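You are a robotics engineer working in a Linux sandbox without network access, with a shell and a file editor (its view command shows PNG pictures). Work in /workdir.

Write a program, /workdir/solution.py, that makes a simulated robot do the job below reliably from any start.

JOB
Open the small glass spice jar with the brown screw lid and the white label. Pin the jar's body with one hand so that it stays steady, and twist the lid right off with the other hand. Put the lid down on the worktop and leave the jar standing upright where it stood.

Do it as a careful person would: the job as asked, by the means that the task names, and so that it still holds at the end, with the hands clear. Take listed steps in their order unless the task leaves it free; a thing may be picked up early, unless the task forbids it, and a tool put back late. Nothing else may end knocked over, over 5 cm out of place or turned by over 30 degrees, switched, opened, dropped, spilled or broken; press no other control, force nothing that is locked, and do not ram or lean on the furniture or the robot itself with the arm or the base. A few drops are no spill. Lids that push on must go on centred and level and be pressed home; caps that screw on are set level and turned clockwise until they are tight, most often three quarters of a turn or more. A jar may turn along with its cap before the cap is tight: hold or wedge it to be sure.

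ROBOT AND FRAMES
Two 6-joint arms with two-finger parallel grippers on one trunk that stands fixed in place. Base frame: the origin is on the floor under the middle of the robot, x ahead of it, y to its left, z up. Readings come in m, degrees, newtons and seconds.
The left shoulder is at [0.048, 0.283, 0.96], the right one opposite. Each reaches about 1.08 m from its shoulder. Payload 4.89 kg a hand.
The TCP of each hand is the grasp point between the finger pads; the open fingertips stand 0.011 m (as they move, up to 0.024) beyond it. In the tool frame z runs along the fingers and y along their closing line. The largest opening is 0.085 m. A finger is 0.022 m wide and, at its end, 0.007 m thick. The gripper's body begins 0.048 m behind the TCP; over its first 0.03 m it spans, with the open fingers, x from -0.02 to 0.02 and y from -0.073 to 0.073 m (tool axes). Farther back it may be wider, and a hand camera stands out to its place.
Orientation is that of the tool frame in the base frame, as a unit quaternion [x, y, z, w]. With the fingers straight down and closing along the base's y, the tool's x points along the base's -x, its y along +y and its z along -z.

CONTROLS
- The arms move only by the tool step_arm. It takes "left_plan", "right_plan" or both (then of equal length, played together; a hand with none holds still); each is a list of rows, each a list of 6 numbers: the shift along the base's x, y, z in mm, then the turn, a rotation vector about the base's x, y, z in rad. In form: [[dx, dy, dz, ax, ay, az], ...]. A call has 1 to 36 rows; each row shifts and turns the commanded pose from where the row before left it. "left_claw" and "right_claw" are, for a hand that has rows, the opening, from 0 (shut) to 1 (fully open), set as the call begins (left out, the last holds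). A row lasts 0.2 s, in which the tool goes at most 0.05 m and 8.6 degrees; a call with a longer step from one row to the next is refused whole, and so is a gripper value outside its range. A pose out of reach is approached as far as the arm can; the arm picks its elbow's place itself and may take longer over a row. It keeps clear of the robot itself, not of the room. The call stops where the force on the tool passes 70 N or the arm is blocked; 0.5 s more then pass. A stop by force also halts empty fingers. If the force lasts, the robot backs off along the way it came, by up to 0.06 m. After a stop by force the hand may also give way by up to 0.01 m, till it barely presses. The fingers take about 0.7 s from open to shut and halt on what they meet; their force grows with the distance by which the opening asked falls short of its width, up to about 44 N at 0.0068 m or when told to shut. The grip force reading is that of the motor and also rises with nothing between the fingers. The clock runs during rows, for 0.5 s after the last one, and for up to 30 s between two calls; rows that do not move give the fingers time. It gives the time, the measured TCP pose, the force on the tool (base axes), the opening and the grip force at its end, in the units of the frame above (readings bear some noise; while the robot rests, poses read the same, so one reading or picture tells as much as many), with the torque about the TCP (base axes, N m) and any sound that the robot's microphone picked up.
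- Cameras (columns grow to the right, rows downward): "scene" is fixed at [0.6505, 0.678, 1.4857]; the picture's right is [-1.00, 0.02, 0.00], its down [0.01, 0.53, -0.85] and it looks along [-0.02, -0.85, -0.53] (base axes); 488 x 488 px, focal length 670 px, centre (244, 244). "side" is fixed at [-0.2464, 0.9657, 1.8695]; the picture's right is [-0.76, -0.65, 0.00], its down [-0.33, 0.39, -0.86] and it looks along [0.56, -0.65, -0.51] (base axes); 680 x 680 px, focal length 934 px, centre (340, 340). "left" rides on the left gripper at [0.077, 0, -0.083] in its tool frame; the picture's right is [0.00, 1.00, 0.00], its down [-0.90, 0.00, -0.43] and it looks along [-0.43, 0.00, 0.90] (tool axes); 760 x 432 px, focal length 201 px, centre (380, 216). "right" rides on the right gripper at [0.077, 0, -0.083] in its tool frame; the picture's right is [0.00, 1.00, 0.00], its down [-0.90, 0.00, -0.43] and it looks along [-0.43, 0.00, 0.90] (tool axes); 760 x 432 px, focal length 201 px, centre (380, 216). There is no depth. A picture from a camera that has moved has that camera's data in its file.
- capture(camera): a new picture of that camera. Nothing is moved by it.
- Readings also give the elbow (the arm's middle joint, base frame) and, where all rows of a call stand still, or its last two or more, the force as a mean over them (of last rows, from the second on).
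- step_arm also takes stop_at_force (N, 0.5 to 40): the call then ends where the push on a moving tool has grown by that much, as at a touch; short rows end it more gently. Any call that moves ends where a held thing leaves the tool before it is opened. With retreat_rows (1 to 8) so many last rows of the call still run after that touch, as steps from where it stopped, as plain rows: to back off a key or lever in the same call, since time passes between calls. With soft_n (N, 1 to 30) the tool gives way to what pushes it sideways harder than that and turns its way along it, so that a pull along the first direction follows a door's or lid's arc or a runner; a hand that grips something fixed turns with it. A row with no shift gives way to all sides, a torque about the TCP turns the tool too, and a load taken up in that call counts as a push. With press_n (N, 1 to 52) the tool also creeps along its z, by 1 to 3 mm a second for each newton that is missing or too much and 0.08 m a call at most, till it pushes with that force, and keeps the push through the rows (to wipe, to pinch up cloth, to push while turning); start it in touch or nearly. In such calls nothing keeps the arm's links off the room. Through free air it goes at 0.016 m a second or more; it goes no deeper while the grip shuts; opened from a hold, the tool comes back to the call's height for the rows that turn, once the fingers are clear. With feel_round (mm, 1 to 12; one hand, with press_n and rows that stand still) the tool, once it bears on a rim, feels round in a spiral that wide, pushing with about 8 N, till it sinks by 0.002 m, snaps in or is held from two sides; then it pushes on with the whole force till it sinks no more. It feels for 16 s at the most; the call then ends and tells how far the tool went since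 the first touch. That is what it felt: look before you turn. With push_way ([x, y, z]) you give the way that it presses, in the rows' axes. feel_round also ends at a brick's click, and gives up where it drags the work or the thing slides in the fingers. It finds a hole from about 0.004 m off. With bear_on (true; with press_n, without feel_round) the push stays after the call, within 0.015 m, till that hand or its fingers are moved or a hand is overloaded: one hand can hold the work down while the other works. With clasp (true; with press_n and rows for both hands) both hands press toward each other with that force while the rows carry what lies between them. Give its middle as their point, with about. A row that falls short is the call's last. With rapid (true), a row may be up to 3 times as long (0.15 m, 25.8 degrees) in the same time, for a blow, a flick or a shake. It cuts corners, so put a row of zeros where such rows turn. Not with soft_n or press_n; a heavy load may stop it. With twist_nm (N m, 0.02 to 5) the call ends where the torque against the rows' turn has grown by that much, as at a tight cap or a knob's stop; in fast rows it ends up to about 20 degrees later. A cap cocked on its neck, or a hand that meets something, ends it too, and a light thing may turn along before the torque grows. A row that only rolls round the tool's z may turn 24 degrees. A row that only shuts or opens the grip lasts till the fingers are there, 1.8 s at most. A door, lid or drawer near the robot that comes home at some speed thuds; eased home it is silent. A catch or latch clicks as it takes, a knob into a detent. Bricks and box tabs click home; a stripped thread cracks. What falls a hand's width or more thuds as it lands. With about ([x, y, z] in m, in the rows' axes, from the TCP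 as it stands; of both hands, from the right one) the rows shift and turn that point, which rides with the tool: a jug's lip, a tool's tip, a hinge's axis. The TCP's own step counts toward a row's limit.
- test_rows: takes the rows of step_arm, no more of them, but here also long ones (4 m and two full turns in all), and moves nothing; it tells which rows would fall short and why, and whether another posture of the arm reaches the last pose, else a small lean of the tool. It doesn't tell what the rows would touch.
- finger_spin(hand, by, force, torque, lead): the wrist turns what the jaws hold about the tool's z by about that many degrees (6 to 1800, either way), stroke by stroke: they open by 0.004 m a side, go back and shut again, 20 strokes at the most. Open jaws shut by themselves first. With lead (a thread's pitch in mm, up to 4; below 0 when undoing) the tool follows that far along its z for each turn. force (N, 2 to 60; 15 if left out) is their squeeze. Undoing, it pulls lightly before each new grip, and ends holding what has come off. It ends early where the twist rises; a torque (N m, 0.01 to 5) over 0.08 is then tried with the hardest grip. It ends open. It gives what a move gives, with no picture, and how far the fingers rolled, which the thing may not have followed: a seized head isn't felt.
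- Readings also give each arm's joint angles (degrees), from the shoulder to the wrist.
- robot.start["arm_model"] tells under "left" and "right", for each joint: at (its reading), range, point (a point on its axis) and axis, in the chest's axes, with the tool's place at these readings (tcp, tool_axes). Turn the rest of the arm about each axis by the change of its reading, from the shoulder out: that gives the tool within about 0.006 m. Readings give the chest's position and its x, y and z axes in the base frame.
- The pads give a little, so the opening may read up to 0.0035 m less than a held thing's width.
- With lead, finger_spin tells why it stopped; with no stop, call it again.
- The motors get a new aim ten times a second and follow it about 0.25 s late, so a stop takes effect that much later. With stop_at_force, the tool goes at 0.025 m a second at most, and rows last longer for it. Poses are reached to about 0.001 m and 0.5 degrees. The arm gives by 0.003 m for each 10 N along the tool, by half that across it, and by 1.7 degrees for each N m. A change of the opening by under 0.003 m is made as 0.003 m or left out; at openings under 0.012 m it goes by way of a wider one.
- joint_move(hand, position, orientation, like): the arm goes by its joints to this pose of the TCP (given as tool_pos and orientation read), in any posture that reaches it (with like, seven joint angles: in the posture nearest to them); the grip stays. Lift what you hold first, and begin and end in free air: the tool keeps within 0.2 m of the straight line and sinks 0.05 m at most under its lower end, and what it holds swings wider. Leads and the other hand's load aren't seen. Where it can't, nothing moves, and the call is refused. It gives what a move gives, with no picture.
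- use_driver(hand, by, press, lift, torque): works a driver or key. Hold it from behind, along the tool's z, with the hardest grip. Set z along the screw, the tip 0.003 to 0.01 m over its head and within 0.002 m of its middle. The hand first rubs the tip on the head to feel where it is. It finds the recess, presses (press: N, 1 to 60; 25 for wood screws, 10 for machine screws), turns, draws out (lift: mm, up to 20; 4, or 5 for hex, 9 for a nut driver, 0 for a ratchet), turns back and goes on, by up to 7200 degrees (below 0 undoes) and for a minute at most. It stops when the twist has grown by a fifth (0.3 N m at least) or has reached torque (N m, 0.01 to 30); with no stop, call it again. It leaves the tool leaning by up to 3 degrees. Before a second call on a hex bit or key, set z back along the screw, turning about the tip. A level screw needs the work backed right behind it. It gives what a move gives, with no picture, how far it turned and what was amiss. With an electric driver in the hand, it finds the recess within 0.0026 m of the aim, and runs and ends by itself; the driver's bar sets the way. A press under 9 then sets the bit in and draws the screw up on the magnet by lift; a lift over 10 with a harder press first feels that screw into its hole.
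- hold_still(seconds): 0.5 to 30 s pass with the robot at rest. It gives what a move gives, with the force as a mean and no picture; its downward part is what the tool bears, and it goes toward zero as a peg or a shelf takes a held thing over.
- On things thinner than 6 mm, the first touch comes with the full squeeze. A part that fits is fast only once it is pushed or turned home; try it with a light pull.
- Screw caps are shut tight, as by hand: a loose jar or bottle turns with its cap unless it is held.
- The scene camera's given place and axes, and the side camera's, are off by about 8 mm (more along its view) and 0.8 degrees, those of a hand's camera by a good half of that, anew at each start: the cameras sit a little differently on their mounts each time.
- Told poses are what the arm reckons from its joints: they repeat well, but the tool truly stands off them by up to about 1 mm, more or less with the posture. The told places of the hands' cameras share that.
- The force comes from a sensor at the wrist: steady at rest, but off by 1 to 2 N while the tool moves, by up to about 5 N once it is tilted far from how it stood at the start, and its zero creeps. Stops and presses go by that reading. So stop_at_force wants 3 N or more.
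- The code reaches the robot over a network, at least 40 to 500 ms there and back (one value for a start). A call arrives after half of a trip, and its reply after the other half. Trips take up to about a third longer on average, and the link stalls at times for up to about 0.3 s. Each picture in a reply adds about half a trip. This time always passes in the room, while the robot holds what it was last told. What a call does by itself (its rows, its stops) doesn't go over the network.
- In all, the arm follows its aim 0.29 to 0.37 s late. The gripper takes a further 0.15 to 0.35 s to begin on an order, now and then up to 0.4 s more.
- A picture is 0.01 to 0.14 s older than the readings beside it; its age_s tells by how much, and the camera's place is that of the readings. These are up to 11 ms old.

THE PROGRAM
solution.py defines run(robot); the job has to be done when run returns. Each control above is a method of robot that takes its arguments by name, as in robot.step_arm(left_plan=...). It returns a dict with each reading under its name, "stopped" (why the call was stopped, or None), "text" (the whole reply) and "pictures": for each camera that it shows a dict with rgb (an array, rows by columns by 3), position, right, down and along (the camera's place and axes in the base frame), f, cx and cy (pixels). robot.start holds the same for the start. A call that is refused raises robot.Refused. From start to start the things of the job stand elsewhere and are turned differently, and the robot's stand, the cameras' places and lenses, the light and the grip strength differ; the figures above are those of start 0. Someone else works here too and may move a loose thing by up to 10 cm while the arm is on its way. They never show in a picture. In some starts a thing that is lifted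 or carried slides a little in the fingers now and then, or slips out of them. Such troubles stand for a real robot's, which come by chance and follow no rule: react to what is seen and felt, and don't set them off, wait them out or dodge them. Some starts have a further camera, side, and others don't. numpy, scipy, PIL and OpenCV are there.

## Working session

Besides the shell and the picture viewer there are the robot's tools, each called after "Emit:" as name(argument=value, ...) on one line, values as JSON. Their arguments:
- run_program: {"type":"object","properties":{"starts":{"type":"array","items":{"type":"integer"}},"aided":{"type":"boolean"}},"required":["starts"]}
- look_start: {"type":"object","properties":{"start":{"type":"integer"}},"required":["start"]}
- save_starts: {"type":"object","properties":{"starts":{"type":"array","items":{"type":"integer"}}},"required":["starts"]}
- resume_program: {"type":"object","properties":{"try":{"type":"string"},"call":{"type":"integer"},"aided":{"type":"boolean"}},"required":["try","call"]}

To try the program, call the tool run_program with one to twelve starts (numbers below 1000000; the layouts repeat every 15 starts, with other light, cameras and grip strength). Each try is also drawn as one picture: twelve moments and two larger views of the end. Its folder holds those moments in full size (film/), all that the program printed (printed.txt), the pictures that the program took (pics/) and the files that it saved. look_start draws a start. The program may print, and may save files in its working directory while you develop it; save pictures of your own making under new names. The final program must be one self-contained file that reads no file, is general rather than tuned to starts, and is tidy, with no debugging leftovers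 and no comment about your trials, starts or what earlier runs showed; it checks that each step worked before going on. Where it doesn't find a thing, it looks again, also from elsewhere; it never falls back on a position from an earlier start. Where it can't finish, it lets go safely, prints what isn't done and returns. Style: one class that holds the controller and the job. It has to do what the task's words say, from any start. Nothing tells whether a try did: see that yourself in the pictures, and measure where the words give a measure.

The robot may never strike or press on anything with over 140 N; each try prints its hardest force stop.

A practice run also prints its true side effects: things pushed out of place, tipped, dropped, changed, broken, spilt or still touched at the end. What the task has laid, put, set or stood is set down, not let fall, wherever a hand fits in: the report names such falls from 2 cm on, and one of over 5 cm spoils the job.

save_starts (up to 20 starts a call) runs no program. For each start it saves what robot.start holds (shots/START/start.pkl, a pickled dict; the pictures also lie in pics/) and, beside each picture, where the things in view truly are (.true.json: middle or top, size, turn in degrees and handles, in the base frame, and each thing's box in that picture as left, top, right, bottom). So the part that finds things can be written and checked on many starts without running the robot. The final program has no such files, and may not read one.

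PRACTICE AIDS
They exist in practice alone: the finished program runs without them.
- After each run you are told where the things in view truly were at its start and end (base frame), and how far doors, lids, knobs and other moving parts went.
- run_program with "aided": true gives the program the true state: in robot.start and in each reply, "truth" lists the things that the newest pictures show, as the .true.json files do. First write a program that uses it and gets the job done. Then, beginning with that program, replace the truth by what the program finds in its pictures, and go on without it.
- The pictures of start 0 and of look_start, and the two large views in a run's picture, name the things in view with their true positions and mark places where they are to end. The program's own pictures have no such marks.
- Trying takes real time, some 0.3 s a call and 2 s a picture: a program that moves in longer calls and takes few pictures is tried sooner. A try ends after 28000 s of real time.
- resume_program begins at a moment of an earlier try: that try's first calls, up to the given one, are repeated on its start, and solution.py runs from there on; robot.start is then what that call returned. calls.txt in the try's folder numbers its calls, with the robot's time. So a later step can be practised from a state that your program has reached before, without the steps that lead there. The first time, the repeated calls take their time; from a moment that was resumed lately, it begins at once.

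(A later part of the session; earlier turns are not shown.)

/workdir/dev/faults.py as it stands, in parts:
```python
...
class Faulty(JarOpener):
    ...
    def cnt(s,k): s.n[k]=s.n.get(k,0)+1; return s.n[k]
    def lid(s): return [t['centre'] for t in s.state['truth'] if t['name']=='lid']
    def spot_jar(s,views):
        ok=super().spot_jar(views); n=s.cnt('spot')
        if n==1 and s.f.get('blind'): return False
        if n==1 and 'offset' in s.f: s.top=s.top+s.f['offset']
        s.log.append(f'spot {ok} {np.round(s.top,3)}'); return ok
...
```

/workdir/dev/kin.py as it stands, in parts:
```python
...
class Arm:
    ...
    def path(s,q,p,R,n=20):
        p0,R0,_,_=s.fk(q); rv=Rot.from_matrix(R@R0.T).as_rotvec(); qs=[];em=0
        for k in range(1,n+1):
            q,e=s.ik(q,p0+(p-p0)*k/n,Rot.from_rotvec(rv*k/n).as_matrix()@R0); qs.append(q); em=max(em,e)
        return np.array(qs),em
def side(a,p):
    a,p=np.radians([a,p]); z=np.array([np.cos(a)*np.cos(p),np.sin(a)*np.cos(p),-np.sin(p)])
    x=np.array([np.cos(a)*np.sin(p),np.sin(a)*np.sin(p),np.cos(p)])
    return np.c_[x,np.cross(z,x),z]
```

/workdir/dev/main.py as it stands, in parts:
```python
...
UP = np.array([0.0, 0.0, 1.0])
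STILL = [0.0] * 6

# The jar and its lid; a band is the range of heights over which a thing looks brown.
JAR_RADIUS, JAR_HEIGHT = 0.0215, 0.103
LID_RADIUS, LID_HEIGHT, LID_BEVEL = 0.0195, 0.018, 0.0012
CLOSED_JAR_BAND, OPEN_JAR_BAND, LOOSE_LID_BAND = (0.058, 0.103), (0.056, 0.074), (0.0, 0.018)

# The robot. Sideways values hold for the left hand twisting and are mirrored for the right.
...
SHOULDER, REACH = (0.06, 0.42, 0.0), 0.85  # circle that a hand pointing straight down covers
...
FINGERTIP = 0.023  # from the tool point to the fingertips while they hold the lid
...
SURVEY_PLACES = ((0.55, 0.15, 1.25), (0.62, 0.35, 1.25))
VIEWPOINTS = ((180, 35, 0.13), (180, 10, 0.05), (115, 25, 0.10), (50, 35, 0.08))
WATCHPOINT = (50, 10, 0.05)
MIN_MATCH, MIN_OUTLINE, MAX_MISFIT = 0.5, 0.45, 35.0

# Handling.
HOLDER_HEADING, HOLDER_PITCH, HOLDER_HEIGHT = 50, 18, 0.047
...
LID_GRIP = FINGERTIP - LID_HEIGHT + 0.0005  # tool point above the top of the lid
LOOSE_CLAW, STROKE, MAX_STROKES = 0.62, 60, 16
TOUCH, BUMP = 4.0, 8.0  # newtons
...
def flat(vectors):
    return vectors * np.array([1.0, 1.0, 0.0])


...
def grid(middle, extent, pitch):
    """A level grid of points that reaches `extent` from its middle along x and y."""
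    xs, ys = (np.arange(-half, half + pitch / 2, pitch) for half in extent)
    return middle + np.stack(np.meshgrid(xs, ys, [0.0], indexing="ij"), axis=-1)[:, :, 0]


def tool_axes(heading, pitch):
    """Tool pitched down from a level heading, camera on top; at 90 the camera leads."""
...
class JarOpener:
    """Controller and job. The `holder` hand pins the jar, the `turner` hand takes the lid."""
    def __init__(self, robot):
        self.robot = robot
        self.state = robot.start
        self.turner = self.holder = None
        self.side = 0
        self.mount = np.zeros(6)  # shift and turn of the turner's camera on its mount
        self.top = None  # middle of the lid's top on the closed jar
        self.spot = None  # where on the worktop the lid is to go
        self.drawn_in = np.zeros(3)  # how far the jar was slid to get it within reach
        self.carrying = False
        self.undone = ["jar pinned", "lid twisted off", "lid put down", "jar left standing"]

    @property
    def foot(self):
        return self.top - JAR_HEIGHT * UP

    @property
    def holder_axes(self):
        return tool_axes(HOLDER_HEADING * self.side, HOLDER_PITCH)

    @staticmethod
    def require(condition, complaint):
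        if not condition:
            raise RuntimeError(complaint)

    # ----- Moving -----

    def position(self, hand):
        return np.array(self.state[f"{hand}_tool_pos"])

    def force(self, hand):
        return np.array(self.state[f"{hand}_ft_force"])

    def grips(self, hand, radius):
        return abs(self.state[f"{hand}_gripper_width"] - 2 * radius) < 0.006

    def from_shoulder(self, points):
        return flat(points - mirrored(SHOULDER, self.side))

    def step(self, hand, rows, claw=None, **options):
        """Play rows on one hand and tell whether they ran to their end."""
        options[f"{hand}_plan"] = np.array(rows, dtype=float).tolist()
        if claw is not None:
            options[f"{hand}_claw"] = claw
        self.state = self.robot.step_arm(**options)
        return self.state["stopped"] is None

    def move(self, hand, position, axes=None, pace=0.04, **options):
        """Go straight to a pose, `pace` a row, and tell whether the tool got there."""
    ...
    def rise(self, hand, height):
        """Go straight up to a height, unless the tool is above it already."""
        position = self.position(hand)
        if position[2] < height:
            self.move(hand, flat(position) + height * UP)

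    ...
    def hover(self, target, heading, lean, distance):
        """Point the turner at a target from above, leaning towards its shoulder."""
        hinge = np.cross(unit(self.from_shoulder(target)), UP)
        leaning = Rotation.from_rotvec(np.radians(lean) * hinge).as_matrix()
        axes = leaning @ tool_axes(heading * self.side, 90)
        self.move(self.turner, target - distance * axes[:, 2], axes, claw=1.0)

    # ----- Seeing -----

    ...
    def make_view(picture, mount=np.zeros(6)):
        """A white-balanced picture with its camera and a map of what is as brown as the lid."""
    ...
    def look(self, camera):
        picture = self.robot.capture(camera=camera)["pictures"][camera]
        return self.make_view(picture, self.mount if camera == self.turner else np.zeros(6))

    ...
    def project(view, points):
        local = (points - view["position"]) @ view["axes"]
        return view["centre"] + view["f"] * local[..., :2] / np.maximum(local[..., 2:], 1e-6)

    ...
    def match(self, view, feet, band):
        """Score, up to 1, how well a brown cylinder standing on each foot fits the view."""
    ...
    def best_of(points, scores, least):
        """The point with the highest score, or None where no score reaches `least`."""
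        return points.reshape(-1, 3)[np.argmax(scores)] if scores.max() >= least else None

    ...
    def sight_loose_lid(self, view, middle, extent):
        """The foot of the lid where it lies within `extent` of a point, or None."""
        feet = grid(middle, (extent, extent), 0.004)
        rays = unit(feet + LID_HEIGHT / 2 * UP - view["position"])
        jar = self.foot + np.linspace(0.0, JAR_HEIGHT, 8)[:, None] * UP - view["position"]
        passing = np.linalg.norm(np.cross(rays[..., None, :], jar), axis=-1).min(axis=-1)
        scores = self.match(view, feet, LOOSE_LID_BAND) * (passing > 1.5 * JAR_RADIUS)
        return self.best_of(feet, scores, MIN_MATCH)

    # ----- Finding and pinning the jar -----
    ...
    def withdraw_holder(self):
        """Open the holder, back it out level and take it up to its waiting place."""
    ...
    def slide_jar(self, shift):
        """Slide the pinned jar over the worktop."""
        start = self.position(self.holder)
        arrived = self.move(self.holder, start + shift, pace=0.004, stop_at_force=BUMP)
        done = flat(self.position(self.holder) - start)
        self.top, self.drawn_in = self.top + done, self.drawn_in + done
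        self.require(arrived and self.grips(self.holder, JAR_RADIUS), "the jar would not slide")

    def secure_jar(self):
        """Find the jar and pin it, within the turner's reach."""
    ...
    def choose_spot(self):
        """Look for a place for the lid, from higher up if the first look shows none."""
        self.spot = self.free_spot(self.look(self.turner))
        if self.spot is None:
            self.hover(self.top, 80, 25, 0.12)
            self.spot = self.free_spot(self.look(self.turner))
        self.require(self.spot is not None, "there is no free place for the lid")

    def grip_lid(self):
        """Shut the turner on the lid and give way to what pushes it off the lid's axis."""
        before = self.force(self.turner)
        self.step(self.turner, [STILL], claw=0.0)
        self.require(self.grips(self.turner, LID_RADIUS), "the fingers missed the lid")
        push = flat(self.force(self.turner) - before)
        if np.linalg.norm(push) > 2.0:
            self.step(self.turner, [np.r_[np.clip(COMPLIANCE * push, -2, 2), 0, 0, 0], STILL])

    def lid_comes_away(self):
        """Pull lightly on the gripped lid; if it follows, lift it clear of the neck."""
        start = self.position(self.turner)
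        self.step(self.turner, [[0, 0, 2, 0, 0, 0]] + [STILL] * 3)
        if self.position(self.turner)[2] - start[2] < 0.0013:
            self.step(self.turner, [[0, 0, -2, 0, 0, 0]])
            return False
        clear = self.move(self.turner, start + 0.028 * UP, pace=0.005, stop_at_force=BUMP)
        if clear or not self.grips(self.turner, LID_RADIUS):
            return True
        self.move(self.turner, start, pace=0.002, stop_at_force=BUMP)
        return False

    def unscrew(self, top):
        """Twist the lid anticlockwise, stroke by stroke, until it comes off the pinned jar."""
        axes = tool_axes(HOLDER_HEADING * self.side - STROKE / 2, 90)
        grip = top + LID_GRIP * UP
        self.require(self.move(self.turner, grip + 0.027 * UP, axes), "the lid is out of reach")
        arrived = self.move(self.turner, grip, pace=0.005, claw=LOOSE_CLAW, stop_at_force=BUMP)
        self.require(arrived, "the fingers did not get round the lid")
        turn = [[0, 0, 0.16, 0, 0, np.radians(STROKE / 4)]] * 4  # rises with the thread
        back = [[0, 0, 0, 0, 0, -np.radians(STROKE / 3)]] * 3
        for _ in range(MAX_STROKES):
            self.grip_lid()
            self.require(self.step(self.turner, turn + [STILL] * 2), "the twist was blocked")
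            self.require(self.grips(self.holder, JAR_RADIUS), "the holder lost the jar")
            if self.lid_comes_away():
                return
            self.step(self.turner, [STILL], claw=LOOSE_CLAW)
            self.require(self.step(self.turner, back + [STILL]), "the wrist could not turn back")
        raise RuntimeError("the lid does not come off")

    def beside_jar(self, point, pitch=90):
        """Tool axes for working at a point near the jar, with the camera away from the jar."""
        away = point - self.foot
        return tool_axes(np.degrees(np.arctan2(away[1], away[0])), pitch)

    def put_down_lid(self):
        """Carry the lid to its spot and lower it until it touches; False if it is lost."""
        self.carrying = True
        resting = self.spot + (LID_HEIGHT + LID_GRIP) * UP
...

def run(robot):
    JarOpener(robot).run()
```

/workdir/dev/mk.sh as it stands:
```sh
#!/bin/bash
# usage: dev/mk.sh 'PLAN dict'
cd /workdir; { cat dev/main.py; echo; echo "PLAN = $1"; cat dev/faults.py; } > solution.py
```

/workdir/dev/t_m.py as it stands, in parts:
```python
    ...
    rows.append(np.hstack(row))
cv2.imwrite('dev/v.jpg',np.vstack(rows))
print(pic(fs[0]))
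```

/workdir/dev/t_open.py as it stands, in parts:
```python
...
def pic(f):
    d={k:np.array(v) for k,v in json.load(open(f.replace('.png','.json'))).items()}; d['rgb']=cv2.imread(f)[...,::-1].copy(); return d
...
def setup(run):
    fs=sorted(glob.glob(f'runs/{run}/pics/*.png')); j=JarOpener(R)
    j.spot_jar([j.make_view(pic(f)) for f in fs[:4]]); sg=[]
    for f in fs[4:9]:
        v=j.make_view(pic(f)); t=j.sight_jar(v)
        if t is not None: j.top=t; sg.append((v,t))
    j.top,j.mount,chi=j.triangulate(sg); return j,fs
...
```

```bash
cd /workdir; python3 - <<'EOF'
s=open('dev/main.py').read()
def rep(a,b):
    global s
    assert s.count(a)==1,(s.count(a),a)
    s=s.replace(a,b)
rep('''CLOSED_JAR_BAND, OPEN_JAR_BAND, LOOSE_LID_BAND = (0.058, 0.103), (0.056, 0.074), (0.0, 0.018)
''','''CLOSED_JAR_BAND, OPEN_JAR_BAND = (0.058, 0.103), (0.056, 0.074)
LID_ON_JAR_BAND, LOOSE_LID_BAND = (0.089, 0.107), (0.0, 0.018)
''')
rep('''STILL = [0.0] * 6
''','''STILL = [0.0] * 6
STEPS = ("pinning the jar", "twisting the lid off", "putting the lid down", "checking the jar")
''')
rep('''VIEWPOINTS = ((180, 35, 0.13), (180, 10, 0.05), (115, 25, 0.10), (50, 35, 0.08))
WATCHPOINT = (50, 10, 0.05)
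MIN_MATCH, MIN_OUTLINE, MAX_MISFIT = 0.5, 0.45, 35.0
''','''LOW_VIEWPOINT, WATCHPOINT = (180, 35, 0.13), (50, 10, 0.05)
VIEWPOINTS = (LOW_VIEWPOINT, (180, 10, 0.05), (115, 25, 0.10), (50, 35, 0.08))
MIN_MATCH, CLEAR_MATCH, MIN_OUTLINE, MAX_MISFIT = 0.5, 0.7, 0.45, 35.0
''')
rep('''LOOSE_CLAW, STROKE''','''CARRY_HEIGHT = JAR_HEIGHT + 0.037  # tool point above the worktop, with the lid over the neck
LOOSE_CLAW, STROKE''')
rep('''        self.spot = None  # where on the worktop the lid is to go
''','''        self.lid_grip = None  # where the turner takes the lid on the jar
        self.spot = None  # where on the worktop the lid is to go
''')
rep('''        self.undone = ["jar pinned", "lid twisted off", "lid put down", "jar left standing"]
''','''        self.steps_done = 0
''')
rep('''        self.move(self.turner, target - distance * axes[:, 2], axes, claw=1.0)
''','''        self.move(self.turner, target - distance * axes[:, 2], axes, claw=1.0)
        self.require(self.state["stopped"] is None, "the turner was stopped on its way to look")
''')
rep('''        scores = self.match(view, feet, LOOSE_LID_BAND) * (passing > 1.5 * JAR_RADIUS)
        return self.best_of(feet, scores, MIN_MATCH)
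''','''        within_reach = np.linalg.norm(self.from_shoulder(feet), axis=-1) < REACH + 0.02
        scores = self.match(view, feet, LOOSE_LID_BAND) * (passing > 1.5 * JAR_RADIUS)
        return self.best_of(feet, scores * within_reach, MIN_MATCH)

    def jar_shows(self, view, band):
        """Whether the jar, standing in its place, is brown over a band of its height."""
        return self.match(view, grid(self.foot, (0.009, 0.009), 0.003), band).max() >= CLEAR_MATCH
''')
a=s.index('    def lid_comes_away(self):'); b=s.index('def run(robot):')
s=s[:a]+'''    def lid_comes_away(self):
        """Pull lightly on the gripped lid; if it follows, lift it clear of the neck."""
        self.lid_grip = self.position(self.turner)
        self.step(self.turner, [[0, 0, 2, 0, 0, 0]] + [STILL] * 3)
        if self.position(self.turner)[2] - self.lid_grip[2] < 0.0013:
            self.step(self.turner, [[0, 0, -2, 0, 0, 0]])
            return False
        above = flat(self.lid_grip) + (self.foot[2] + CARRY_HEIGHT) * UP
        if self.move(self.turner, above, pace=0.005, stop_at_force=BUMP) or not self.has_lid:
            return True
        self.move(self.turner, self.lid_grip, pace=0.002, stop_at_force=BUMP)
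        return False

    def unscrew(self):
        """Twist the lid anticlockwise, stroke by stroke, until it comes off the pinned jar."""
        axes = tool_axes(HOLDER_HEADING * self.side - STROKE / 2, 90)
        arrived = self.move(self.turner, self.lid_grip + 0.027 * UP, axes)
        self.require(arrived, "the lid is out of reach")
        arrived = self.move(
            self.turner, self.lid_grip, pace=0.005, claw=LOOSE_CLAW, stop_at_force=BUMP
        )
        self.require(arrived, "the fingers did not get round the lid")
        turn = [[0, 0, 0.16, 0, 0, np.radians(STROKE / 4)]] * 4  # rises with the thread
        back = [[0, 0, 0, 0, 0, -np.radians(STROKE / 3)]] * 3
        self.grip_lid()
        for stroke in range(MAX_STROKES):
            if self.lid_comes_away():
                return
            if stroke:
                self.step(self.turner, [STILL], claw=LOOSE_CLAW)
                self.require(self.step(self.turner, back + [STILL]), "the wrist was blocked")
                self.grip_lid()
            self.require(self.step(self.turner, turn + [STILL] * 2), "the twist was blocked")
            self.require(self.grips(self.holder, JAR_RADIUS), "the holder lost the jar")
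        raise RuntimeError("the lid does not come off")

    def beside_jar(self, point):
        """Tool axes for reaching down to a point near the jar, the camera away from the jar."""
        away = point - self.foot
        return tool_axes(np.degrees(np.arctan2(away[1], away[0])), 90)

    def put_down_lid(self):
        """Carry the lid to its spot and lower it until it touches; False if it is lost."""
        self.carrying = True
        resting = LID_HEIGHT + LID_GRIP
        for height in (CARRY_HEIGHT, resting + 0.03):
            if self.has_lid:
                arrived = self.move(self.turner, self.spot + height * UP, self.beside_jar(self.spot))
                self.require(arrived or not self.has_lid, "the way to the lid's place is blocked")
        if self.has_lid:
            below = self.spot + (resting - 0.01) * UP
            untouched = self.move(self.turner, below, pace=0.002, stop_at_force=TOUCH)
            self.require(not untouched, "there is no worktop under the lid")
        set_down = self.has_lid
        self.step(self.turner, [STILL], claw=0.7)
        self.carrying = False
        self.rise(self.turner, self.top[2] + 0.06)
        return set_down

    def remove_lid(self):
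        """Take the lid from the jar to its spot; False if it slips from the fingers on the way."""
        self.lid_grip = self.top + LID_GRIP * UP
        for _ in range(3):
            self.unscrew()
            self.steps_done = 2
            if self.put_down_lid():
                return True
            self.hover(self.top, *LOW_VIEWPOINT)
            if not self.jar_shows(self.look(self.turner), LID_ON_JAR_BAND):
                return False
            self.steps_done = 1
            self.hover(self.top, *WATCHPOINT)
        raise RuntimeError("the lid keeps slipping back onto the jar")

    def find_lid(self):
        """The foot of the loose lid, looked for at its spot first and then all around."""
        for heading, distance, extent in ((90, 0.15, 0.03), (90, 0.2, 0.3), (170, 0.2, 0.4)):
            self.hover(self.spot, heading, 20, distance)
            foot = self.sight_loose_lid(self.look(self.turner), self.spot, extent)
            if foot is not None:
                return foot
        raise RuntimeError("the lid is nowhere to be seen")

    def pick_up_lid(self, foot):
        """Take up a lid that lies loose, and tell whether the fingers have it."""
        self.hover(foot, 90, 20, 0.15)
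        foot = self.sight_loose_lid(self.look(self.turner), foot, 0.04)
        if foot is None:
            return False
        if not self.move(self.turner, foot + CARRY_HEIGHT * UP, self.beside_jar(foot)):
            return False
        grip = foot + (FINGERTIP + 0.005) * UP
        self.move(self.turner, grip, pace=0.005, claw=0.75, stop_at_force=TOUCH)
        self.step(self.turner, [STILL], claw=0.0)
        self.rise(self.turner, self.foot[2] + CARRY_HEIGHT)
        return self.has_lid

    def settle_lid(self, set_down):
        """See that the lid lies on its spot, fetching it there if it slipped from the fingers."""
        for _ in range(4):
            foot = self.find_lid()
            if set_down and np.linalg.norm(foot - self.spot) < 0.03:
                return
            set_down = self.pick_up_lid(foot) and self.put_down_lid()
        raise RuntimeError("the lid could not be brought to its place")

    # ----- The job -----

    def release_jar(self):
        """Leave the jar where it stood and take the holder away."""
        if self.drawn_in.any():
            self.slide_jar(-self.drawn_in)
            self.drawn_in = np.zeros(3)
        self.withdraw_holder()

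    def check_jar(self):
        """See that the jar stands upright in its place, with nothing on its neck."""
        for viewpoint in ((90, 30, 0.12), LOW_VIEWPOINT):
            self.hover(self.top, *viewpoint)
            view = self.look(self.turner)
            if self.jar_shows(view, OPEN_JAR_BAND) and not self.jar_shows(view, LID_ON_JAR_BAND):
                return
        raise RuntimeError("the open jar is not seen standing in its place")

    def let_go(self):
        """Give up safely: lower a lid that is in the air, open both hands and move them away."""
        if self.carrying:
            low = flat(self.position(self.turner)) + (self.foot[2] + LID_HEIGHT) * UP
            self.move(self.turner, low, pace=0.004, stop_at_force=TOUCH)
        self.step(self.turner, [STILL], claw=0.7)
        self.rise(self.turner, self.top[2] + 0.08)
        self.withdraw_holder()

    def do_job(self):
        self.secure_jar()
        self.steps_done = 1
        self.choose_spot()
        set_down = self.remove_lid()
        self.release_jar()
        self.settle_lid(set_down)
        self.steps_done = 3
        self.check_jar()

    def run(self):
        try:
            self.do_job()
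            print("Done: the lid lies on the worktop and the open jar stands in its place.")
        except (RuntimeError, self.robot.Refused) as trouble:
            print(f"Stopped, as {trouble}. Not done: {', '.join(STEPS[self.steps_done:])}.")
            try:
                if self.turner:
                    self.let_go()
            except (RuntimeError, self.robot.Refused) as further_trouble:
                print(f"The hands could not be cleared, as {further_trouble}.")


'''+s[b:]
rep('''    @staticmethod
    def require(''','''    @property
    def has_lid(self):
        return self.grips(self.turner, LID_RADIUS)

    @staticmethod
    def require(''')
rep('''        self.require(self.grips(self.turner, LID_RADIUS), "the fingers missed the lid")''','''        self.require(self.has_lid, "the fingers missed the lid")''')
open('dev/main.py','w').write(s)
f=open('dev/faults.py').read()
f=f.replace('''    def spot_jar(s,views):''','''    def step(s,*a,**k):
        ok=super().step(*a,**k)
        if not ok and 'as much as was asked' not in s.state['stopped']: s.log.append('STOP '+s.state['stopped'][:90])
        return ok
    def hover(s,t,*v):
        if s.f.get('far') and s.cnt('far')==1:
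            ok=s.move(s.turner,np.array([1.15,-0.05,1.2])); s.log.append(f"far {ok} {s.state['stopped']} {s.position(s.turner)}")
            ok=s.move(s.turner,np.array([0.7,0.1,1.2])); s.log.append(f"back {ok} {s.state['stopped']} {s.position(s.turner)}")
        super().hover(t,*v)
    def spot_jar(s,views):''')
open('dev/faults.py','w').write(f)
EOF
dev/mk.sh '{1:dict(drop=0.0),2:dict(drop=0.0,far=1),4:dict(drop=1.0),6:dict(drop=0.1),7:dict(drop=0.35),9:dict(drop=0.18),3:dict(drop=0.7)}'; python3 -c "import solution"
```

```text
(no output)
```

Emit:
run_program(starts=[1,2,3,4,6,7,9], aided=true)

```text
start 1: the program ran to its end; ended at 148 s after 87 calls; force stops 0; side effects: none; picture: runs/010_start1/film.png
truly, at the start (base frame, m): spice jar middle [0.712, 0.123, 0.96], turned 141.0 degrees; lid middle [0.712, 0.123, 1.004], turned 142.0 degrees
truly, at the end (base frame, m): spice jar middle [0.712, 0.123, 0.96], turned 141.0 degrees; lid middle [0.707, 0.252, 0.919], turned 143.0 degrees; spoon rest middle [0.887, 0.015, 0.917], turned -89.0 degrees; wooden spoon middle [0.887, 0.005, 0.922], turned -89.0 degrees
truly, parts that move: left pan cupboard door turns from 0 (shut) to 108 (open) degrees: 0 at the start, 0 to 0 on the way, 0 at the end
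Done: the lid lies on the worktop and the open jar stands in its place.
{'drop': 0.0} | spot True [0.72  0.12  1.003] | meas left True [0.7133 0.124  1.0141] | put False | put True | lid [0.709 0.252 0.911] true [[0.707, 0.252, 0.919]]

start 2: the program ran to its end; ended at 174 s after 89 calls; force stops 0; side effects: none; picture: runs/010_start2/film.png
truly, at the start (base frame, m): spice jar middle [0.679, 0.09, 0.96], turned -118.0 degrees; lid middle [0.679, 0.09, 1.004], turned -117.0 degrees
truly, at the end (base frame, m): spice jar middle [0.681, 0.09, 0.96], turned -116.0 degrees; lid middle [0.69, 0.206, 0.919], turned -115.0 degrees; spoon rest middle [0.937, 0.015, 0.917], turned -89.0 degrees; wooden spoon middle [0.937, 0.005, 0.922], turned -89.0 degrees
truly, parts that move: left pan cupboard door turns from 0 (shut) to 108 (open) degrees: 0 at the start, 0 to 0 on the way, 0 at the end
Done: the lid lies on the worktop and the open jar stands in its place.
{'drop': 0.0, 'far': 1} | spot True [0.678 0.09  1.003] | far False None [0.776  0.1294 1.199 ] | back True None [0.6992 0.0999 1.2008] | meas left True [0.6799 0.089  1.0123] | put False | put True | lid [0.692 0.207 0.909] true [[0.69, 0.206, 0.919]]

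start 3: the program ran to its end; ended at 167 s after 101 calls; force stops 0; side effects: none; picture: runs/010_start3/film.png
truly, at the start (base frame, m): spice jar middle [0.625, 0.029, 0.96], turned -11.0 degrees; lid middle [0.625, 0.029, 1.004], turned -11.0 degrees
truly, at the end (base frame, m): spice jar middle [0.624, 0.029, 0.96], turned -10.0 degrees; lid middle [0.636, 0.146, 0.919], turned -99.0 degrees; spoon rest middle [0.887, 0.015, 0.917], turned -89.0 degrees; wooden spoon middle [0.887, 0.005, 0.922], turned -89.0 degrees
truly, parts that move: left pan cupboard door turns from 0 (shut) to 108 (open) degrees: 0 at the start, 0 to 0 on the way, 0 at the end
Done: the lid lies on the worktop and the open jar stands in its place.
{'drop': 0.7} | spot True [0.618 0.024 1.003] | meas left True [0.6237 0.0289 1.013 ] | put False | lid [0.612 0.111 0.91 ] true [[0.611, 0.112, 0.919]] | pick True | STOP stopped in row 4 (left hand): the held thing left the tool; the commanded pose is now the  | put False | lid [0.634 0.149 0.91 ] true [[0.636, 0.148, 0.919]] | pick True | put True | lid [0.634 0.145 0.91 ] true [[0.636, 0.146, 0.919]]

start 4: the program ran to its end; ended at 162 s after 96 calls; force stops 0; side effects: none; picture: runs/010_start4/film.png
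truly, at the start (base frame, m): spice jar middle [0.617, -0.048, 0.96], turned 173.0 degrees; lid middle [0.617, -0.048, 1.004], turned 173.0 degrees
truly, at the end (base frame, m): spice jar middle [0.617, -0.048, 0.96], turned 173.0 degrees; lid middle [0.634, -0.163, 0.919], turned 111.0 degrees; wooden spoon middle [0.886, -0.095, 0.922], turned -89.0 degrees; spoon rest middle [0.886, -0.085, 0.917], turned -89.0 degrees
truly, parts that move: right pan cupboard door turns from 0 (shut) to 108 (open) degrees: 0 at the start, 0 to 0 on the way, 0 at the end
Done: the lid lies on the worktop and the open jar stands in its place.
{'drop': 1.0} | spot True [ 0.618 -0.048  1.003] | meas right True [ 0.6164 -0.0482  1.0126] | put False | lid [ 0.636 -0.16   0.91 ] true [[0.635, -0.162, 0.919]] | pick False | lid [ 0.636 -0.16   0.91 ] true [[0.635, -0.162, 0.919]] | pick False | lid [ 0.632 -0.16   0.91 ] true [[0.635, -0.162, 0.919]] | pick True | put True | lid [ 0.632 -0.164  0.91 ] true [[0.634, -0.163, 0.919]]

start 6: the program ran to its end; ended at 144 s after 82 calls; force stops 0; side effects: spice jar/cap on the floor; picture: runs/010_start6/film.png
truly, at the start (base frame, m): spice jar middle [0.703, 0.025, 0.96], turned -139.0 degrees; lid middle [0.703, 0.025, 1.004], turned -139.0 degrees
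truly, at the end (base frame, m): spice jar middle [0.702, 0.025, 0.96], turned -139.0 degrees; spoon rest middle [0.936, -0.035, 0.917], turned -89.0 degrees; wooden spoon middle [0.937, -0.045, 0.922], turned -89.0 degrees
Stopped, as the lid is nowhere to be seen. Not done: putting the lid down, checking the jar.
{'drop': 0.1} | spot True [0.708 0.018 1.003] | meas left True [0.7038 0.026  1.0136] | put False

start 7: the program ran to its end; ended at 173 s after 92 calls; force stops 0; side effects: none; picture: runs/010_start7/film.png
truly, at the start (base frame, m): spice jar middle [0.707, 0.084, 0.96], turned -101.0 degrees; lid middle [0.707, 0.084, 1.004], turned -101.0 degrees
truly, at the end (base frame, m): spice jar middle [0.706, 0.084, 0.96], turned -101.0 degrees; lid middle [0.706, 0.203, 0.919], turned -133.0 degrees; spoon rest middle [0.936, -0.035, 0.917], turned -89.0 degrees; wooden spoon middle [0.937, -0.045, 0.922], turned -89.0 degrees
truly, parts that move: left pan cupboard door turns from 0 (shut) to 108 (open) degrees: 0 at the start, 0 to 0 on the way, 0 at the end
Done: the lid lies on the worktop and the open jar stands in its place.
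{'drop': 0.35} | spot True [0.714 0.072 1.003] | meas left True [0.7062 0.0831 1.0123] | put False | lid [0.774 0.245 0.909] true [[0.773, 0.247, 0.919]] | pick True | put True | lid [0.704 0.203 0.909] true [[0.706, 0.203, 0.919]]

start 9: the program ran to its end; ended at 184 s after 106 calls; force stops 0; side effects: none; picture: runs/010_start9/film.png
truly, at the start (base frame, m): spice jar middle [0.714, 0.015, 0.96], turned -100.0 degrees; lid middle [0.714, 0.015, 1.004], turned -100.0 degrees; wooden spoon middle [0.886, -0.095, 0.922], turned -89.0 degrees
truly, at the end (base frame, m): spice jar middle [0.713, 0.015, 0.96], turned -96.0 degrees; lid middle [0.709, -0.104, 0.919], turned 159.0 degrees; spoon rest middle [0.886, -0.085, 0.917], turned -89.0 degrees; wooden spoon middle [0.886, -0.095, 0.922], turned -89.0 degrees; ramekin middle [0.93, -0.325, 0.939], turned -90.0 degrees
truly, parts that move: left pan cupboard door turns from 0 (shut) to 108 (open) degrees: 0 at the start, 0 to 0 on the way, 0 at the end
Done: the lid lies on the worktop and the open jar stands in its place.
{'drop': 0.18} | spot True [ 0.732 -0.006  1.003] | meas right True [0.7134 0.0152 1.0122] | put False | lid [ 0.769 -0.341  0.909] true [[0.754, -0.33, 0.93]] | pick False | lid [ 0.781 -0.301  0.909] true [[0.779, -0.299, 0.919]] | pick True | put True | lid [ 0.711 -0.103  0.909] true [[0.709, -0.104, 0.919]]
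```

```bash
cd /workdir; sed -n '68,96p' runs/010_start4/calls.txt | tr '\n' ';'; echo; sed -n '68,101p' runs/010_start3/calls.txt | tr '\n' ';'
python3 - <<'EOF'
f=open('dev/faults.py').read()
f=f.replace('''        if not ok and 'as much as was asked' not in s.state['stopped']: s.log.append('STOP '+s.state['stopped'][:90])
''','''        if not ok: s.log.append(f"STOP {s.state['stopped'][11:60]} z={s.position(a[0])[2]:.4f} F={s.force(a[0])} w={s.state[a[0]+'_gripper_width']}")
''')
f=f.replace('''    def hover(s,t,*v):''','''    def move(s,h,p,*a,**k):
        ok=super().move(h,p,*a,**k)
        if not ok and s.state['stopped'] is None: s.log.append(f'SHORT {np.round(s.position(h)-p,4)}')
        return ok
    def hover(s,t,*v):''')
open('dev/faults.py','w').write(f)
EOF
dev/mk.sh '{4:dict(drop=1.0),3:dict(drop=0.7)}'
```

```text
68 118.2 s step_arm;69 119.7 s step_arm;70 121.5 s step_arm;71 124.0 s step_arm;72 127.5 s step_arm;73 127.7 s capture;74 129.3 s step_arm;75 129.4 s capture;76 131.1 s step_arm;77 131.2 s capture;78 132.9 s step_arm;79 133.0 s capture;80 134.7 s step_arm;81 134.8 s capture;82 136.6 s step_arm;83 136.7 s capture;84 138.6 s step_arm;85 144.3 s step_arm;86 145.9 s step_arm;87 147.6 s step_arm;88 149.2 s step_arm;89 150.9 s step_arm;90 154.6 s step_arm;91 155.9 s step_arm;92 157.9 s step_arm;93 159.6 s step_arm;94 159.8 s capture;95 161.8 s step_arm;96 162.0 s capture;
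68 111.0 s step_arm;69 112.5 s step_arm;70 114.2 s step_arm;71 116.5 s step_arm;72 119.9 s step_arm;73 120.0 s capture;74 121.6 s step_arm;75 121.7 s capture;76 123.7 s step_arm;77 123.8 s capture;78 125.6 s step_arm;79 131.2 s step_arm;80 132.9 s step_arm;81 134.6 s step_arm;82 136.0 s step_arm;83 137.5 s step_arm;84 139.0 s step_arm;85 140.7 s step_arm;86 140.7 s capture;87 142.3 s step_arm;88 142.4 s capture;89 144.2 s step_arm;90 149.8 s step_arm;91 151.3 s step_arm;92 153.0 s step_arm;93 154.5 s step_arm;94 156.1 s step_arm;95 159.9 s step_arm;96 161.2 s step_arm;97 163.1 s step_arm;98 164.8 s step_arm;99 164.9 s capture;100 167.0 s step_arm;101 167.1 s capture;
```

Emit:
run_program(starts=[3,4], aided=true)

```text
start 3: the program ran to its end; ended at 146 s after 88 calls; force stops 0; side effects: none; picture: runs/011_start3/film.png
truly, at the start (base frame, m): spice jar middle [0.625, 0.029, 0.96], turned -11.0 degrees; lid middle [0.625, 0.029, 1.004], turned -11.0 degrees
truly, at the end (base frame, m): spice jar middle [0.624, 0.029, 0.96], turned -10.0 degrees; lid middle [0.636, 0.145, 0.919], turned -77.0 degrees; spoon rest middle [0.887, 0.015, 0.917], turned -89.0 degrees; wooden spoon middle [0.887, 0.005, 0.922], turned -89.0 degrees
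truly, parts that move: left pan cupboard door turns from 0 (shut) to 108 (open) degrees: 0 at the start, 0 to 0 on the way, 0 at the end
Done: the lid lies on the worktop and the open jar stands in its place.
{'drop': 0.7} | spot True [0.618 0.024 1.003] | meas left True [0.6238 0.0289 1.0126] | put False | lid [0.63  0.115 0.91 ] true [[0.633, 0.111, 0.919]] | pick True | STOP row 17 (left hand): the force on the tool changed z=0.9371 F=[ 0.1 -0.4  1.4] w=0.0388 | put True | lid [0.634 0.147 0.91 ] true [[0.636, 0.145, 0.919]]

start 4: the program ran to its end; ended at 155 s after 88 calls; force stops 0; side effects: none; picture: runs/011_start4/film.png
truly, at the start (base frame, m): spice jar middle [0.617, -0.048, 0.96], turned 173.0 degrees; lid middle [0.617, -0.048, 1.004], turned 173.0 degrees
truly, at the end (base frame, m): spice jar middle [0.616, -0.049, 0.96], turned 173.0 degrees; lid middle [0.634, -0.161, 0.919], turned 112.0 degrees; wooden spoon middle [0.886, -0.095, 0.922], turned -89.0 degrees; spoon rest middle [0.886, -0.085, 0.917], turned -89.0 degrees
truly, parts that move: right pan cupboard door turns from 0 (shut) to 108 (open) degrees: 0 at the start, 0 to 0 on the way, 0 at the end
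Done: the lid lies on the worktop and the open jar stands in its place.
{'drop': 1.0} | spot True [ 0.618 -0.048  1.003] | meas right True [ 0.6162 -0.0484  1.0131] | put False | lid [ 0.632 -0.156  0.91 ] true [[0.634, -0.154, 0.919]] | pick True | STOP row 16 (right hand): the force on the tool change z=0.9379 F=[0.5 0.1 0.7] w=0.0392 | put True | lid [ 0.632 -0.16   0.91 ] true [[0.634, -0.161, 0.919]]
```

```bash
cd /workdir; cat > dev/t_loose.py <<'EOF'
import sys; sys.path.insert(0,'dev')
from t_open import *
ims=[]
for run,idx,lid in (('010_start4',17,(0.635,-0.162)),('010_start4',18,(0.635,-0.162)),('007_start109',16,(0.637,-0.161)),('010_start9',-2,(0.709,-0.104)),('009_start10',-2,(0.766,-0.078)),('007_start104',16,(0.827,0.229)),('008_start123',16,(0.637,0.146)),('008_start128',16,(0.668,0.18))):
    fs=sorted(glob.glob(f'runs/{run}/pics/*.png')); p=pic(fs[idx]); v=JarOpener.make_view(p); j=JarOpener(R)
    feet=grid(np.r_[lid,0.91],(0.02,0.02),0.002); m=j.match(v,feet,LOOSE_LID_BAND)
    c=j.project(v,np.r_[lid,0.919]).astype(int); h=30
    a=cv2.resize(p['rgb'][c[1]-h:c[1]+h,c[0]-h:c[0]+h],None,fx=3,fy=3); b=cv2.resize((v['brown']*255).astype(np.uint8)[c[1]-h:c[1]+h,c[0]-h:c[0]+h],None,fx=3,fy=3)
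    cv2.putText(a,f'{m.max():.2f}',(3,14),0,0.5,(255,0,0),1)
    ims.append(np.vstack([a,np.repeat(b[...,None],3,2)]))
cv2.imwrite('dev/v.jpg',np.hstack(ims)[...,::-1])
EOF
python3 dev/t_loose.py
```

```text
(no output)
```

View /workdir/dev/v.jpg

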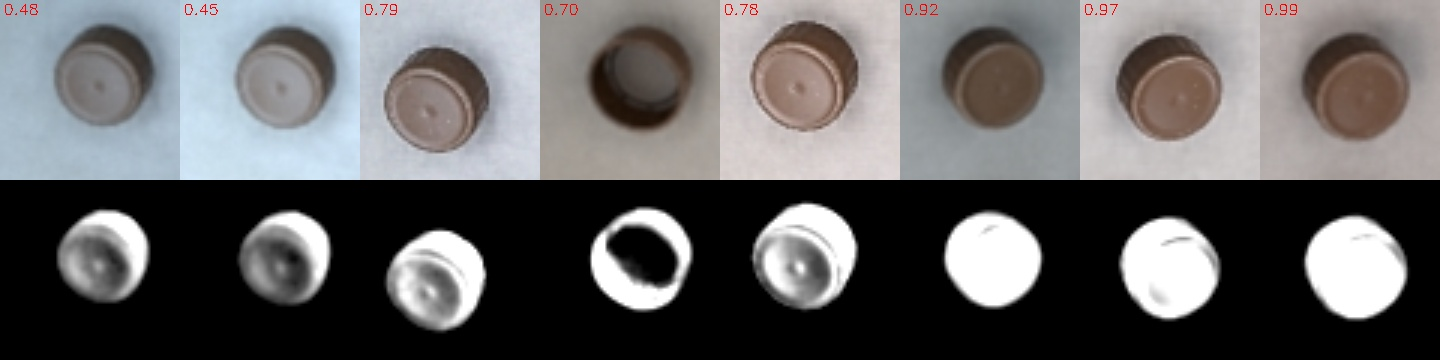

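```bash
cd /workdir; python3 - <<'EOF'
s=open('dev/main.py').read()
def rep(a,b):
    global s
    assert s.count(a)==1,(s.count(a),a)
    s=s.replace(a,b)
a=s.index('    def put_down_lid(self):'); b=s.index('    def remove_lid(self):')
s=s[:a]+'''    def put_down_lid(self):
        """Carry the lid to its spot and lower it until it touches; False if it is lost."""
        self.carrying = True
        axes = self.beside_jar(self.spot)
        resting = self.spot + (LID_HEIGHT + LID_GRIP) * UP
        for place in (self.spot + CARRY_HEIGHT * UP, resting + 0.03 * UP):
            if self.has_lid:
                arrived = self.move(self.turner, place, axes)
                self.require(arrived or not self.has_lid, "the way to the lid's place is blocked")
        for _ in range(2):  # a touch that comes well above the worktop is felt for once more
            if self.has_lid and self.position(self.turner)[2] > resting[2] + 0.012:
                self.move(self.turner, resting - 0.01 * UP, pace=0.002, stop_at_force=TOUCH)
                self.require(self.state["stopped"], "there is no worktop under the lid")
        set_down = self.has_lid
        self.step(self.turner, [STILL], claw=0.7)
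        self.carrying = False
        self.rise(self.turner, self.top[2] + 0.06)
        return set_down

'''+s[b:]
a=s.index('    def find_lid(self):'); b=s.index('        if not self.move(self.turner, foot + CARRY_HEIGHT')
s=s[:a]+'''    def look_for_lid(self, middle, extent, distance):
        """The foot of the loose lid around a point, or None; glare can hide it from one side."""
        for heading in (180, 90):
            self.hover(middle, heading, 20, distance)
            foot = self.sight_loose_lid(self.look(self.turner), middle, extent)
            if foot is not None:
                return foot
        return None

    def find_lid(self):
        """The foot of the loose lid, looked for at its spot first and then all around."""
        foot = self.look_for_lid(self.spot, 0.03, 0.15)
        if foot is None:
            foot = self.look_for_lid(self.spot, 0.35, 0.2)
        self.require(foot is not None, "the lid is nowhere to be seen")
        return foot

    def pick_up_lid(self, foot):
        """Take up a lid that lies loose, and tell whether the fingers have it."""
        foot = self.look_for_lid(foot, 0.04, 0.15)
        if foot is None:
            return False
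'''+s[b:]
rep('for viewpoint in ((90, 30, 0.12), LOW_VIEWPOINT):','for viewpoint in (LOW_VIEWPOINT, (90, 30, 0.12)):')
open('dev/main.py','w').write(s)
EOF
awk 'length>100{print FILENAME": "FNR": "length}' dev/main.py; python3 -m pyflakes dev/main.py 2>&1 | head
dev/mk.sh '{4:dict(drop=1.0),3:dict(drop=0.6),7:dict(drop=0.35),1:dict(drop=0.0),10:dict(drop=0.45),8:dict(abort=0.0),5:dict(stale_at=6,stale=[0.02,0.03,0])}'; python3 -c "import solution"
```

```text
python3.13: No module named pyflakes
```

Emit:
run_program(starts=[4,18,22,16,25,8,5], aided=true)

```text
start 4: the program ran to its end; ended at 166 s after 92 calls; force stops 0; side effects: none; picture: runs/012_start4/film.png
truly, at the start (base frame, m): spice jar middle [0.617, -0.048, 0.96], turned 173.0 degrees; lid middle [0.617, -0.048, 1.004], turned 173.0 degrees
truly, at the end (base frame, m): spice jar middle [0.617, -0.048, 0.96], turned 173.0 degrees; lid middle [0.635, -0.164, 0.919], turned -175.0 degrees; wooden spoon middle [0.886, -0.095, 0.922], turned -89.0 degrees; spoon rest middle [0.886, -0.085, 0.917], turned -89.0 degrees
truly, parts that move: right pan cupboard door turns from 0 (shut) to 108 (open) degrees: 0 at the start, 0 to 0 on the way, 0 at the end
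Done: the lid lies on the worktop and the open jar stands in its place.
{'drop': 1.0} | spot True [ 0.618 -0.048  1.003] | meas right True [ 0.6163 -0.0485  1.0128] | put False | lid [ 0.652 -0.092  0.91 ] true [[0.654, -0.094, 0.919]] | pick True | STOP row 15 (right hand): the force on the tool change z=0.9382 F=[-0.2 -0.2  1.5] w=0.0389 | put True | lid [ 0.636 -0.164  0.91 ] true [[0.635, -0.164, 0.919]]

start 18: the program ran to its end; ended at 181 s after 93 calls; force stops 0; side effects: none; picture: runs/012_start18/film.png
truly, at the start (base frame, m): spice jar middle [0.625, 0.029, 0.96], turned -11.0 degrees; lid middle [0.625, 0.029, 1.004], turned -11.0 degrees; wooden spoon middle [0.887, 0.005, 0.922], turned -89.0 degrees
truly, at the end (base frame, m): spice jar middle [0.624, 0.03, 0.96], turned -10.0 degrees; lid middle [0.635, 0.146, 0.919], turned -72.0 degrees; spoon rest middle [0.887, 0.015, 0.917], turned -89.0 degrees; wooden spoon middle [0.887, 0.005, 0.922], turned -89.0 degrees
truly, parts that move: left pan cupboard door turns from 0 (shut) to 108 (open) degrees: 0 at the start, 0 to 0 on the way, 0 at the end
Done: the lid lies on the worktop and the open jar stands in its place.
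{'drop': 0.6} | spot True [0.636 0.024 1.003] | meas left True [0.6236 0.0294 1.0128] | put False | lid [0.634 0.097 0.91 ] true [[0.636, 0.1, 0.919]] | pick True | STOP row 16 (left hand): the force on the tool changed z=0.9381 F=[0.2 0.1 0.9] w=0.0389 | put True | lid [0.634 0.145 0.91 ] true [[0.635, 0.146, 0.919]]

start 22: the program ran to its end; ended at 182 s after 92 calls; force stops 0; side effects: none; picture: runs/012_start22/film.png
truly, at the start (base frame, m): spice jar middle [0.707, 0.084, 0.96], turned -101.0 degrees; lid middle [0.707, 0.084, 1.004], turned -101.0 degrees
truly, at the end (base frame, m): spice jar middle [0.707, 0.085, 0.96], turned -101.0 degrees; lid middle [0.696, 0.211, 0.919], turned -109.0 degrees; spoon rest middle [0.936, -0.035, 0.917], turned -89.0 degrees; wooden spoon middle [0.937, -0.045, 0.922], turned -89.0 degrees
truly, parts that move: top worktop unit drawer slides from 0 (shut) to 475 (open) mm: 0 at the start, 0 to 0 on the way, 0 at the end; left pan cupboard door turns from 0 (shut) to 108 (open) degrees: 0 at the start, 0 to 0 on the way, 0 at the end
Done: the lid lies on the worktop and the open jar stands in its place.
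{'drop': 0.35} | spot True [0.714 0.084 1.003] | meas left True [0.7056 0.0847 1.0127] | put False | lid [0.846 0.269 0.91 ] true [[0.846, 0.266, 0.919]] | pick True | STOP row 15 (left hand): the force on the tool changed z=0.9390 F=[0.6 0.9 1. ] w=0.0384 | put True | lid [0.694 0.213 0.91 ] true [[0.696, 0.211, 0.919]]

start 16: the program ran to its end; ended at 172 s after 87 calls; force stops 0; side effects: none; picture: runs/012_start16/film.png
truly, at the start (base frame, m): spice jar middle [0.712, 0.123, 0.96], turned 141.0 degrees; lid middle [0.712, 0.123, 1.004], turned 141.0 degrees
truly, at the end (base frame, m): spice jar middle [0.712, 0.123, 0.96], turned 142.0 degrees; lid middle [0.71, 0.244, 0.919], turned 149.0 degrees; spoon rest middle [0.887, 0.015, 0.917], turned -89.0 degrees; wooden spoon middle [0.887, 0.005, 0.922], turned -89.0 degrees
truly, parts that move: left pan cupboard door turns from 0 (shut) to 108 (open) degrees: 0 at the start, 0 to 0 on the way, 0 at the end
Done: the lid lies on the worktop and the open jar stands in its place.
{'drop': 0.0} | spot True [0.708 0.114 1.003] | meas left True [0.7109 0.1228 1.0153] | put False | STOP row 18 (left hand): the force on the tool changed z=0.9353 F=[0.5 0.2 0.8] w=0.0387 | put True | lid [0.705 0.245 0.912] true [[0.71, 0.244, 0.919]]

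start 25: the program ran to its end; ended at 172 s after 99 calls; force stops 0; side effects: none; picture: runs/012_start25/film.png
truly, at the start (base frame, m): spice jar middle [0.82, 0.07, 0.96], turned 173.0 degrees; lid middle [0.82, 0.07, 1.004], turned 173.0 degrees
truly, at the end (base frame, m): spice jar middle [0.821, 0.07, 0.96], turned 174.0 degrees; lid middle [0.82, 0.186, 0.919], turned -153.0 degrees; spoon rest middle [0.926, -0.028, 0.917], turned -90.0 degrees; wooden spoon middle [0.923, -0.036, 0.922], turned -90.0 degrees; cheese bowl middle [1.0, 0.41, 0.946], turned -90.0 degrees; mixing bowl middle [1.161, 0.13, 0.966], turned -90.0 degrees
Done: the lid lies on the worktop and the open jar stands in its place.
{'drop': 0.45} | spot True [0.828 0.066 1.003] | meas left True [0.8207 0.071  1.0138] | put False | lid [0.863 0.121 0.911] true [[0.864, 0.12, 0.919]] | STOP row 24 (left hand): the force on the tool changed z=0.9422 F=[0.  0.3 1.2] w=0.0643 | SHORT [-0.0001  0.0006 -0.0049] | pick True | STOP row 11 (left hand): the force on the tool changed z=0.9471 F=[-0.5  0.1  0.9] w=0.0389 | STOP row 3 (left hand): the force on the tool changed  z=0.9471 F=[-0.5  0.2  1.3] w=0.0389 | put True | lid [0.819 0.189 0.911] true [[0.82, 0.186, 0.919]]

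start 8: the program ran to its end; ended at 127 s after 73 calls; force stops 0; side effects: none; picture: runs/012_start8/film.png
truly, at the start (base frame, m): spice jar middle [0.669, 0.063, 0.96], turned 85.0 degrees; lid middle [0.669, 0.063, 1.004], turned 85.0 degrees
truly, at the end (base frame, m): spice jar middle [0.67, 0.062, 0.96], turned 85.0 degrees; lid middle [0.67, 0.183, 0.919], turned 36.0 degrees; spoon rest middle [0.887, 0.015, 0.917], turned -89.0 degrees; wooden spoon middle [0.887, 0.005, 0.922], turned -89.0 degrees
truly, parts that move: left pan cupboard door turns from 0 (shut) to 108 (open) degrees: 0 at the start, 0 to 0 on the way, 0 at the end
Done: the lid lies on the worktop and the open jar stands in its place.
{'abort': 0.0} | spot True [0.666 0.06  1.003] | meas left True [0.6703 0.0625 1.0139] | STOP row 19 (left hand): the force on the tool changed z=0.9342 F=[-0.5 -1.  -0.3] w=0.0389 | put True | lid [0.668 0.184 0.911] true [[0.67, 0.183, 0.919]]

start 5: the program ran to its end; ended at 198 s after 103 calls; force stops 0; side effects: none; picture: runs/012_start5/film.png
truly, at the start (base frame, m): spice jar middle [0.777, 0.076, 0.96], turned 152.0 degrees; lid middle [0.777, 0.076, 1.004], turned 152.0 degrees
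truly, at the end (base frame, m): spice jar middle [0.777, 0.076, 0.96], turned 153.0 degrees; lid middle [0.776, 0.199, 0.919], turned 99.0 degrees; spoon rest middle [0.887, -0.085, 0.917], turned -89.0 degrees; wooden spoon middle [0.887, -0.095, 0.922], turned -89.0 degrees; cheese bowl middle [0.95, 0.36, 0.946], turned -90.0 degrees; mixing bowl middle [1.111, 0.08, 0.966], turned -90.0 degrees
Done: the lid lies on the worktop and the open jar stands in its place.
{'stale_at': 6, 'stale': [0.02, 0.03, 0]} | spot True [0.774 0.084 1.003] | meas left True [0.7766 0.076  1.014 ] | moved [0.776 0.075 1.014] | meas left True [0.7765 0.0764 1.0141] | STOP row 18 (left hand): the force on the tool changed z=0.9338 F=[ 0.2 -0.1  0.6] w=0.0388 | put True | lid [0.775 0.198 0.911] true [[0.776, 0.199, 0.919]]
```

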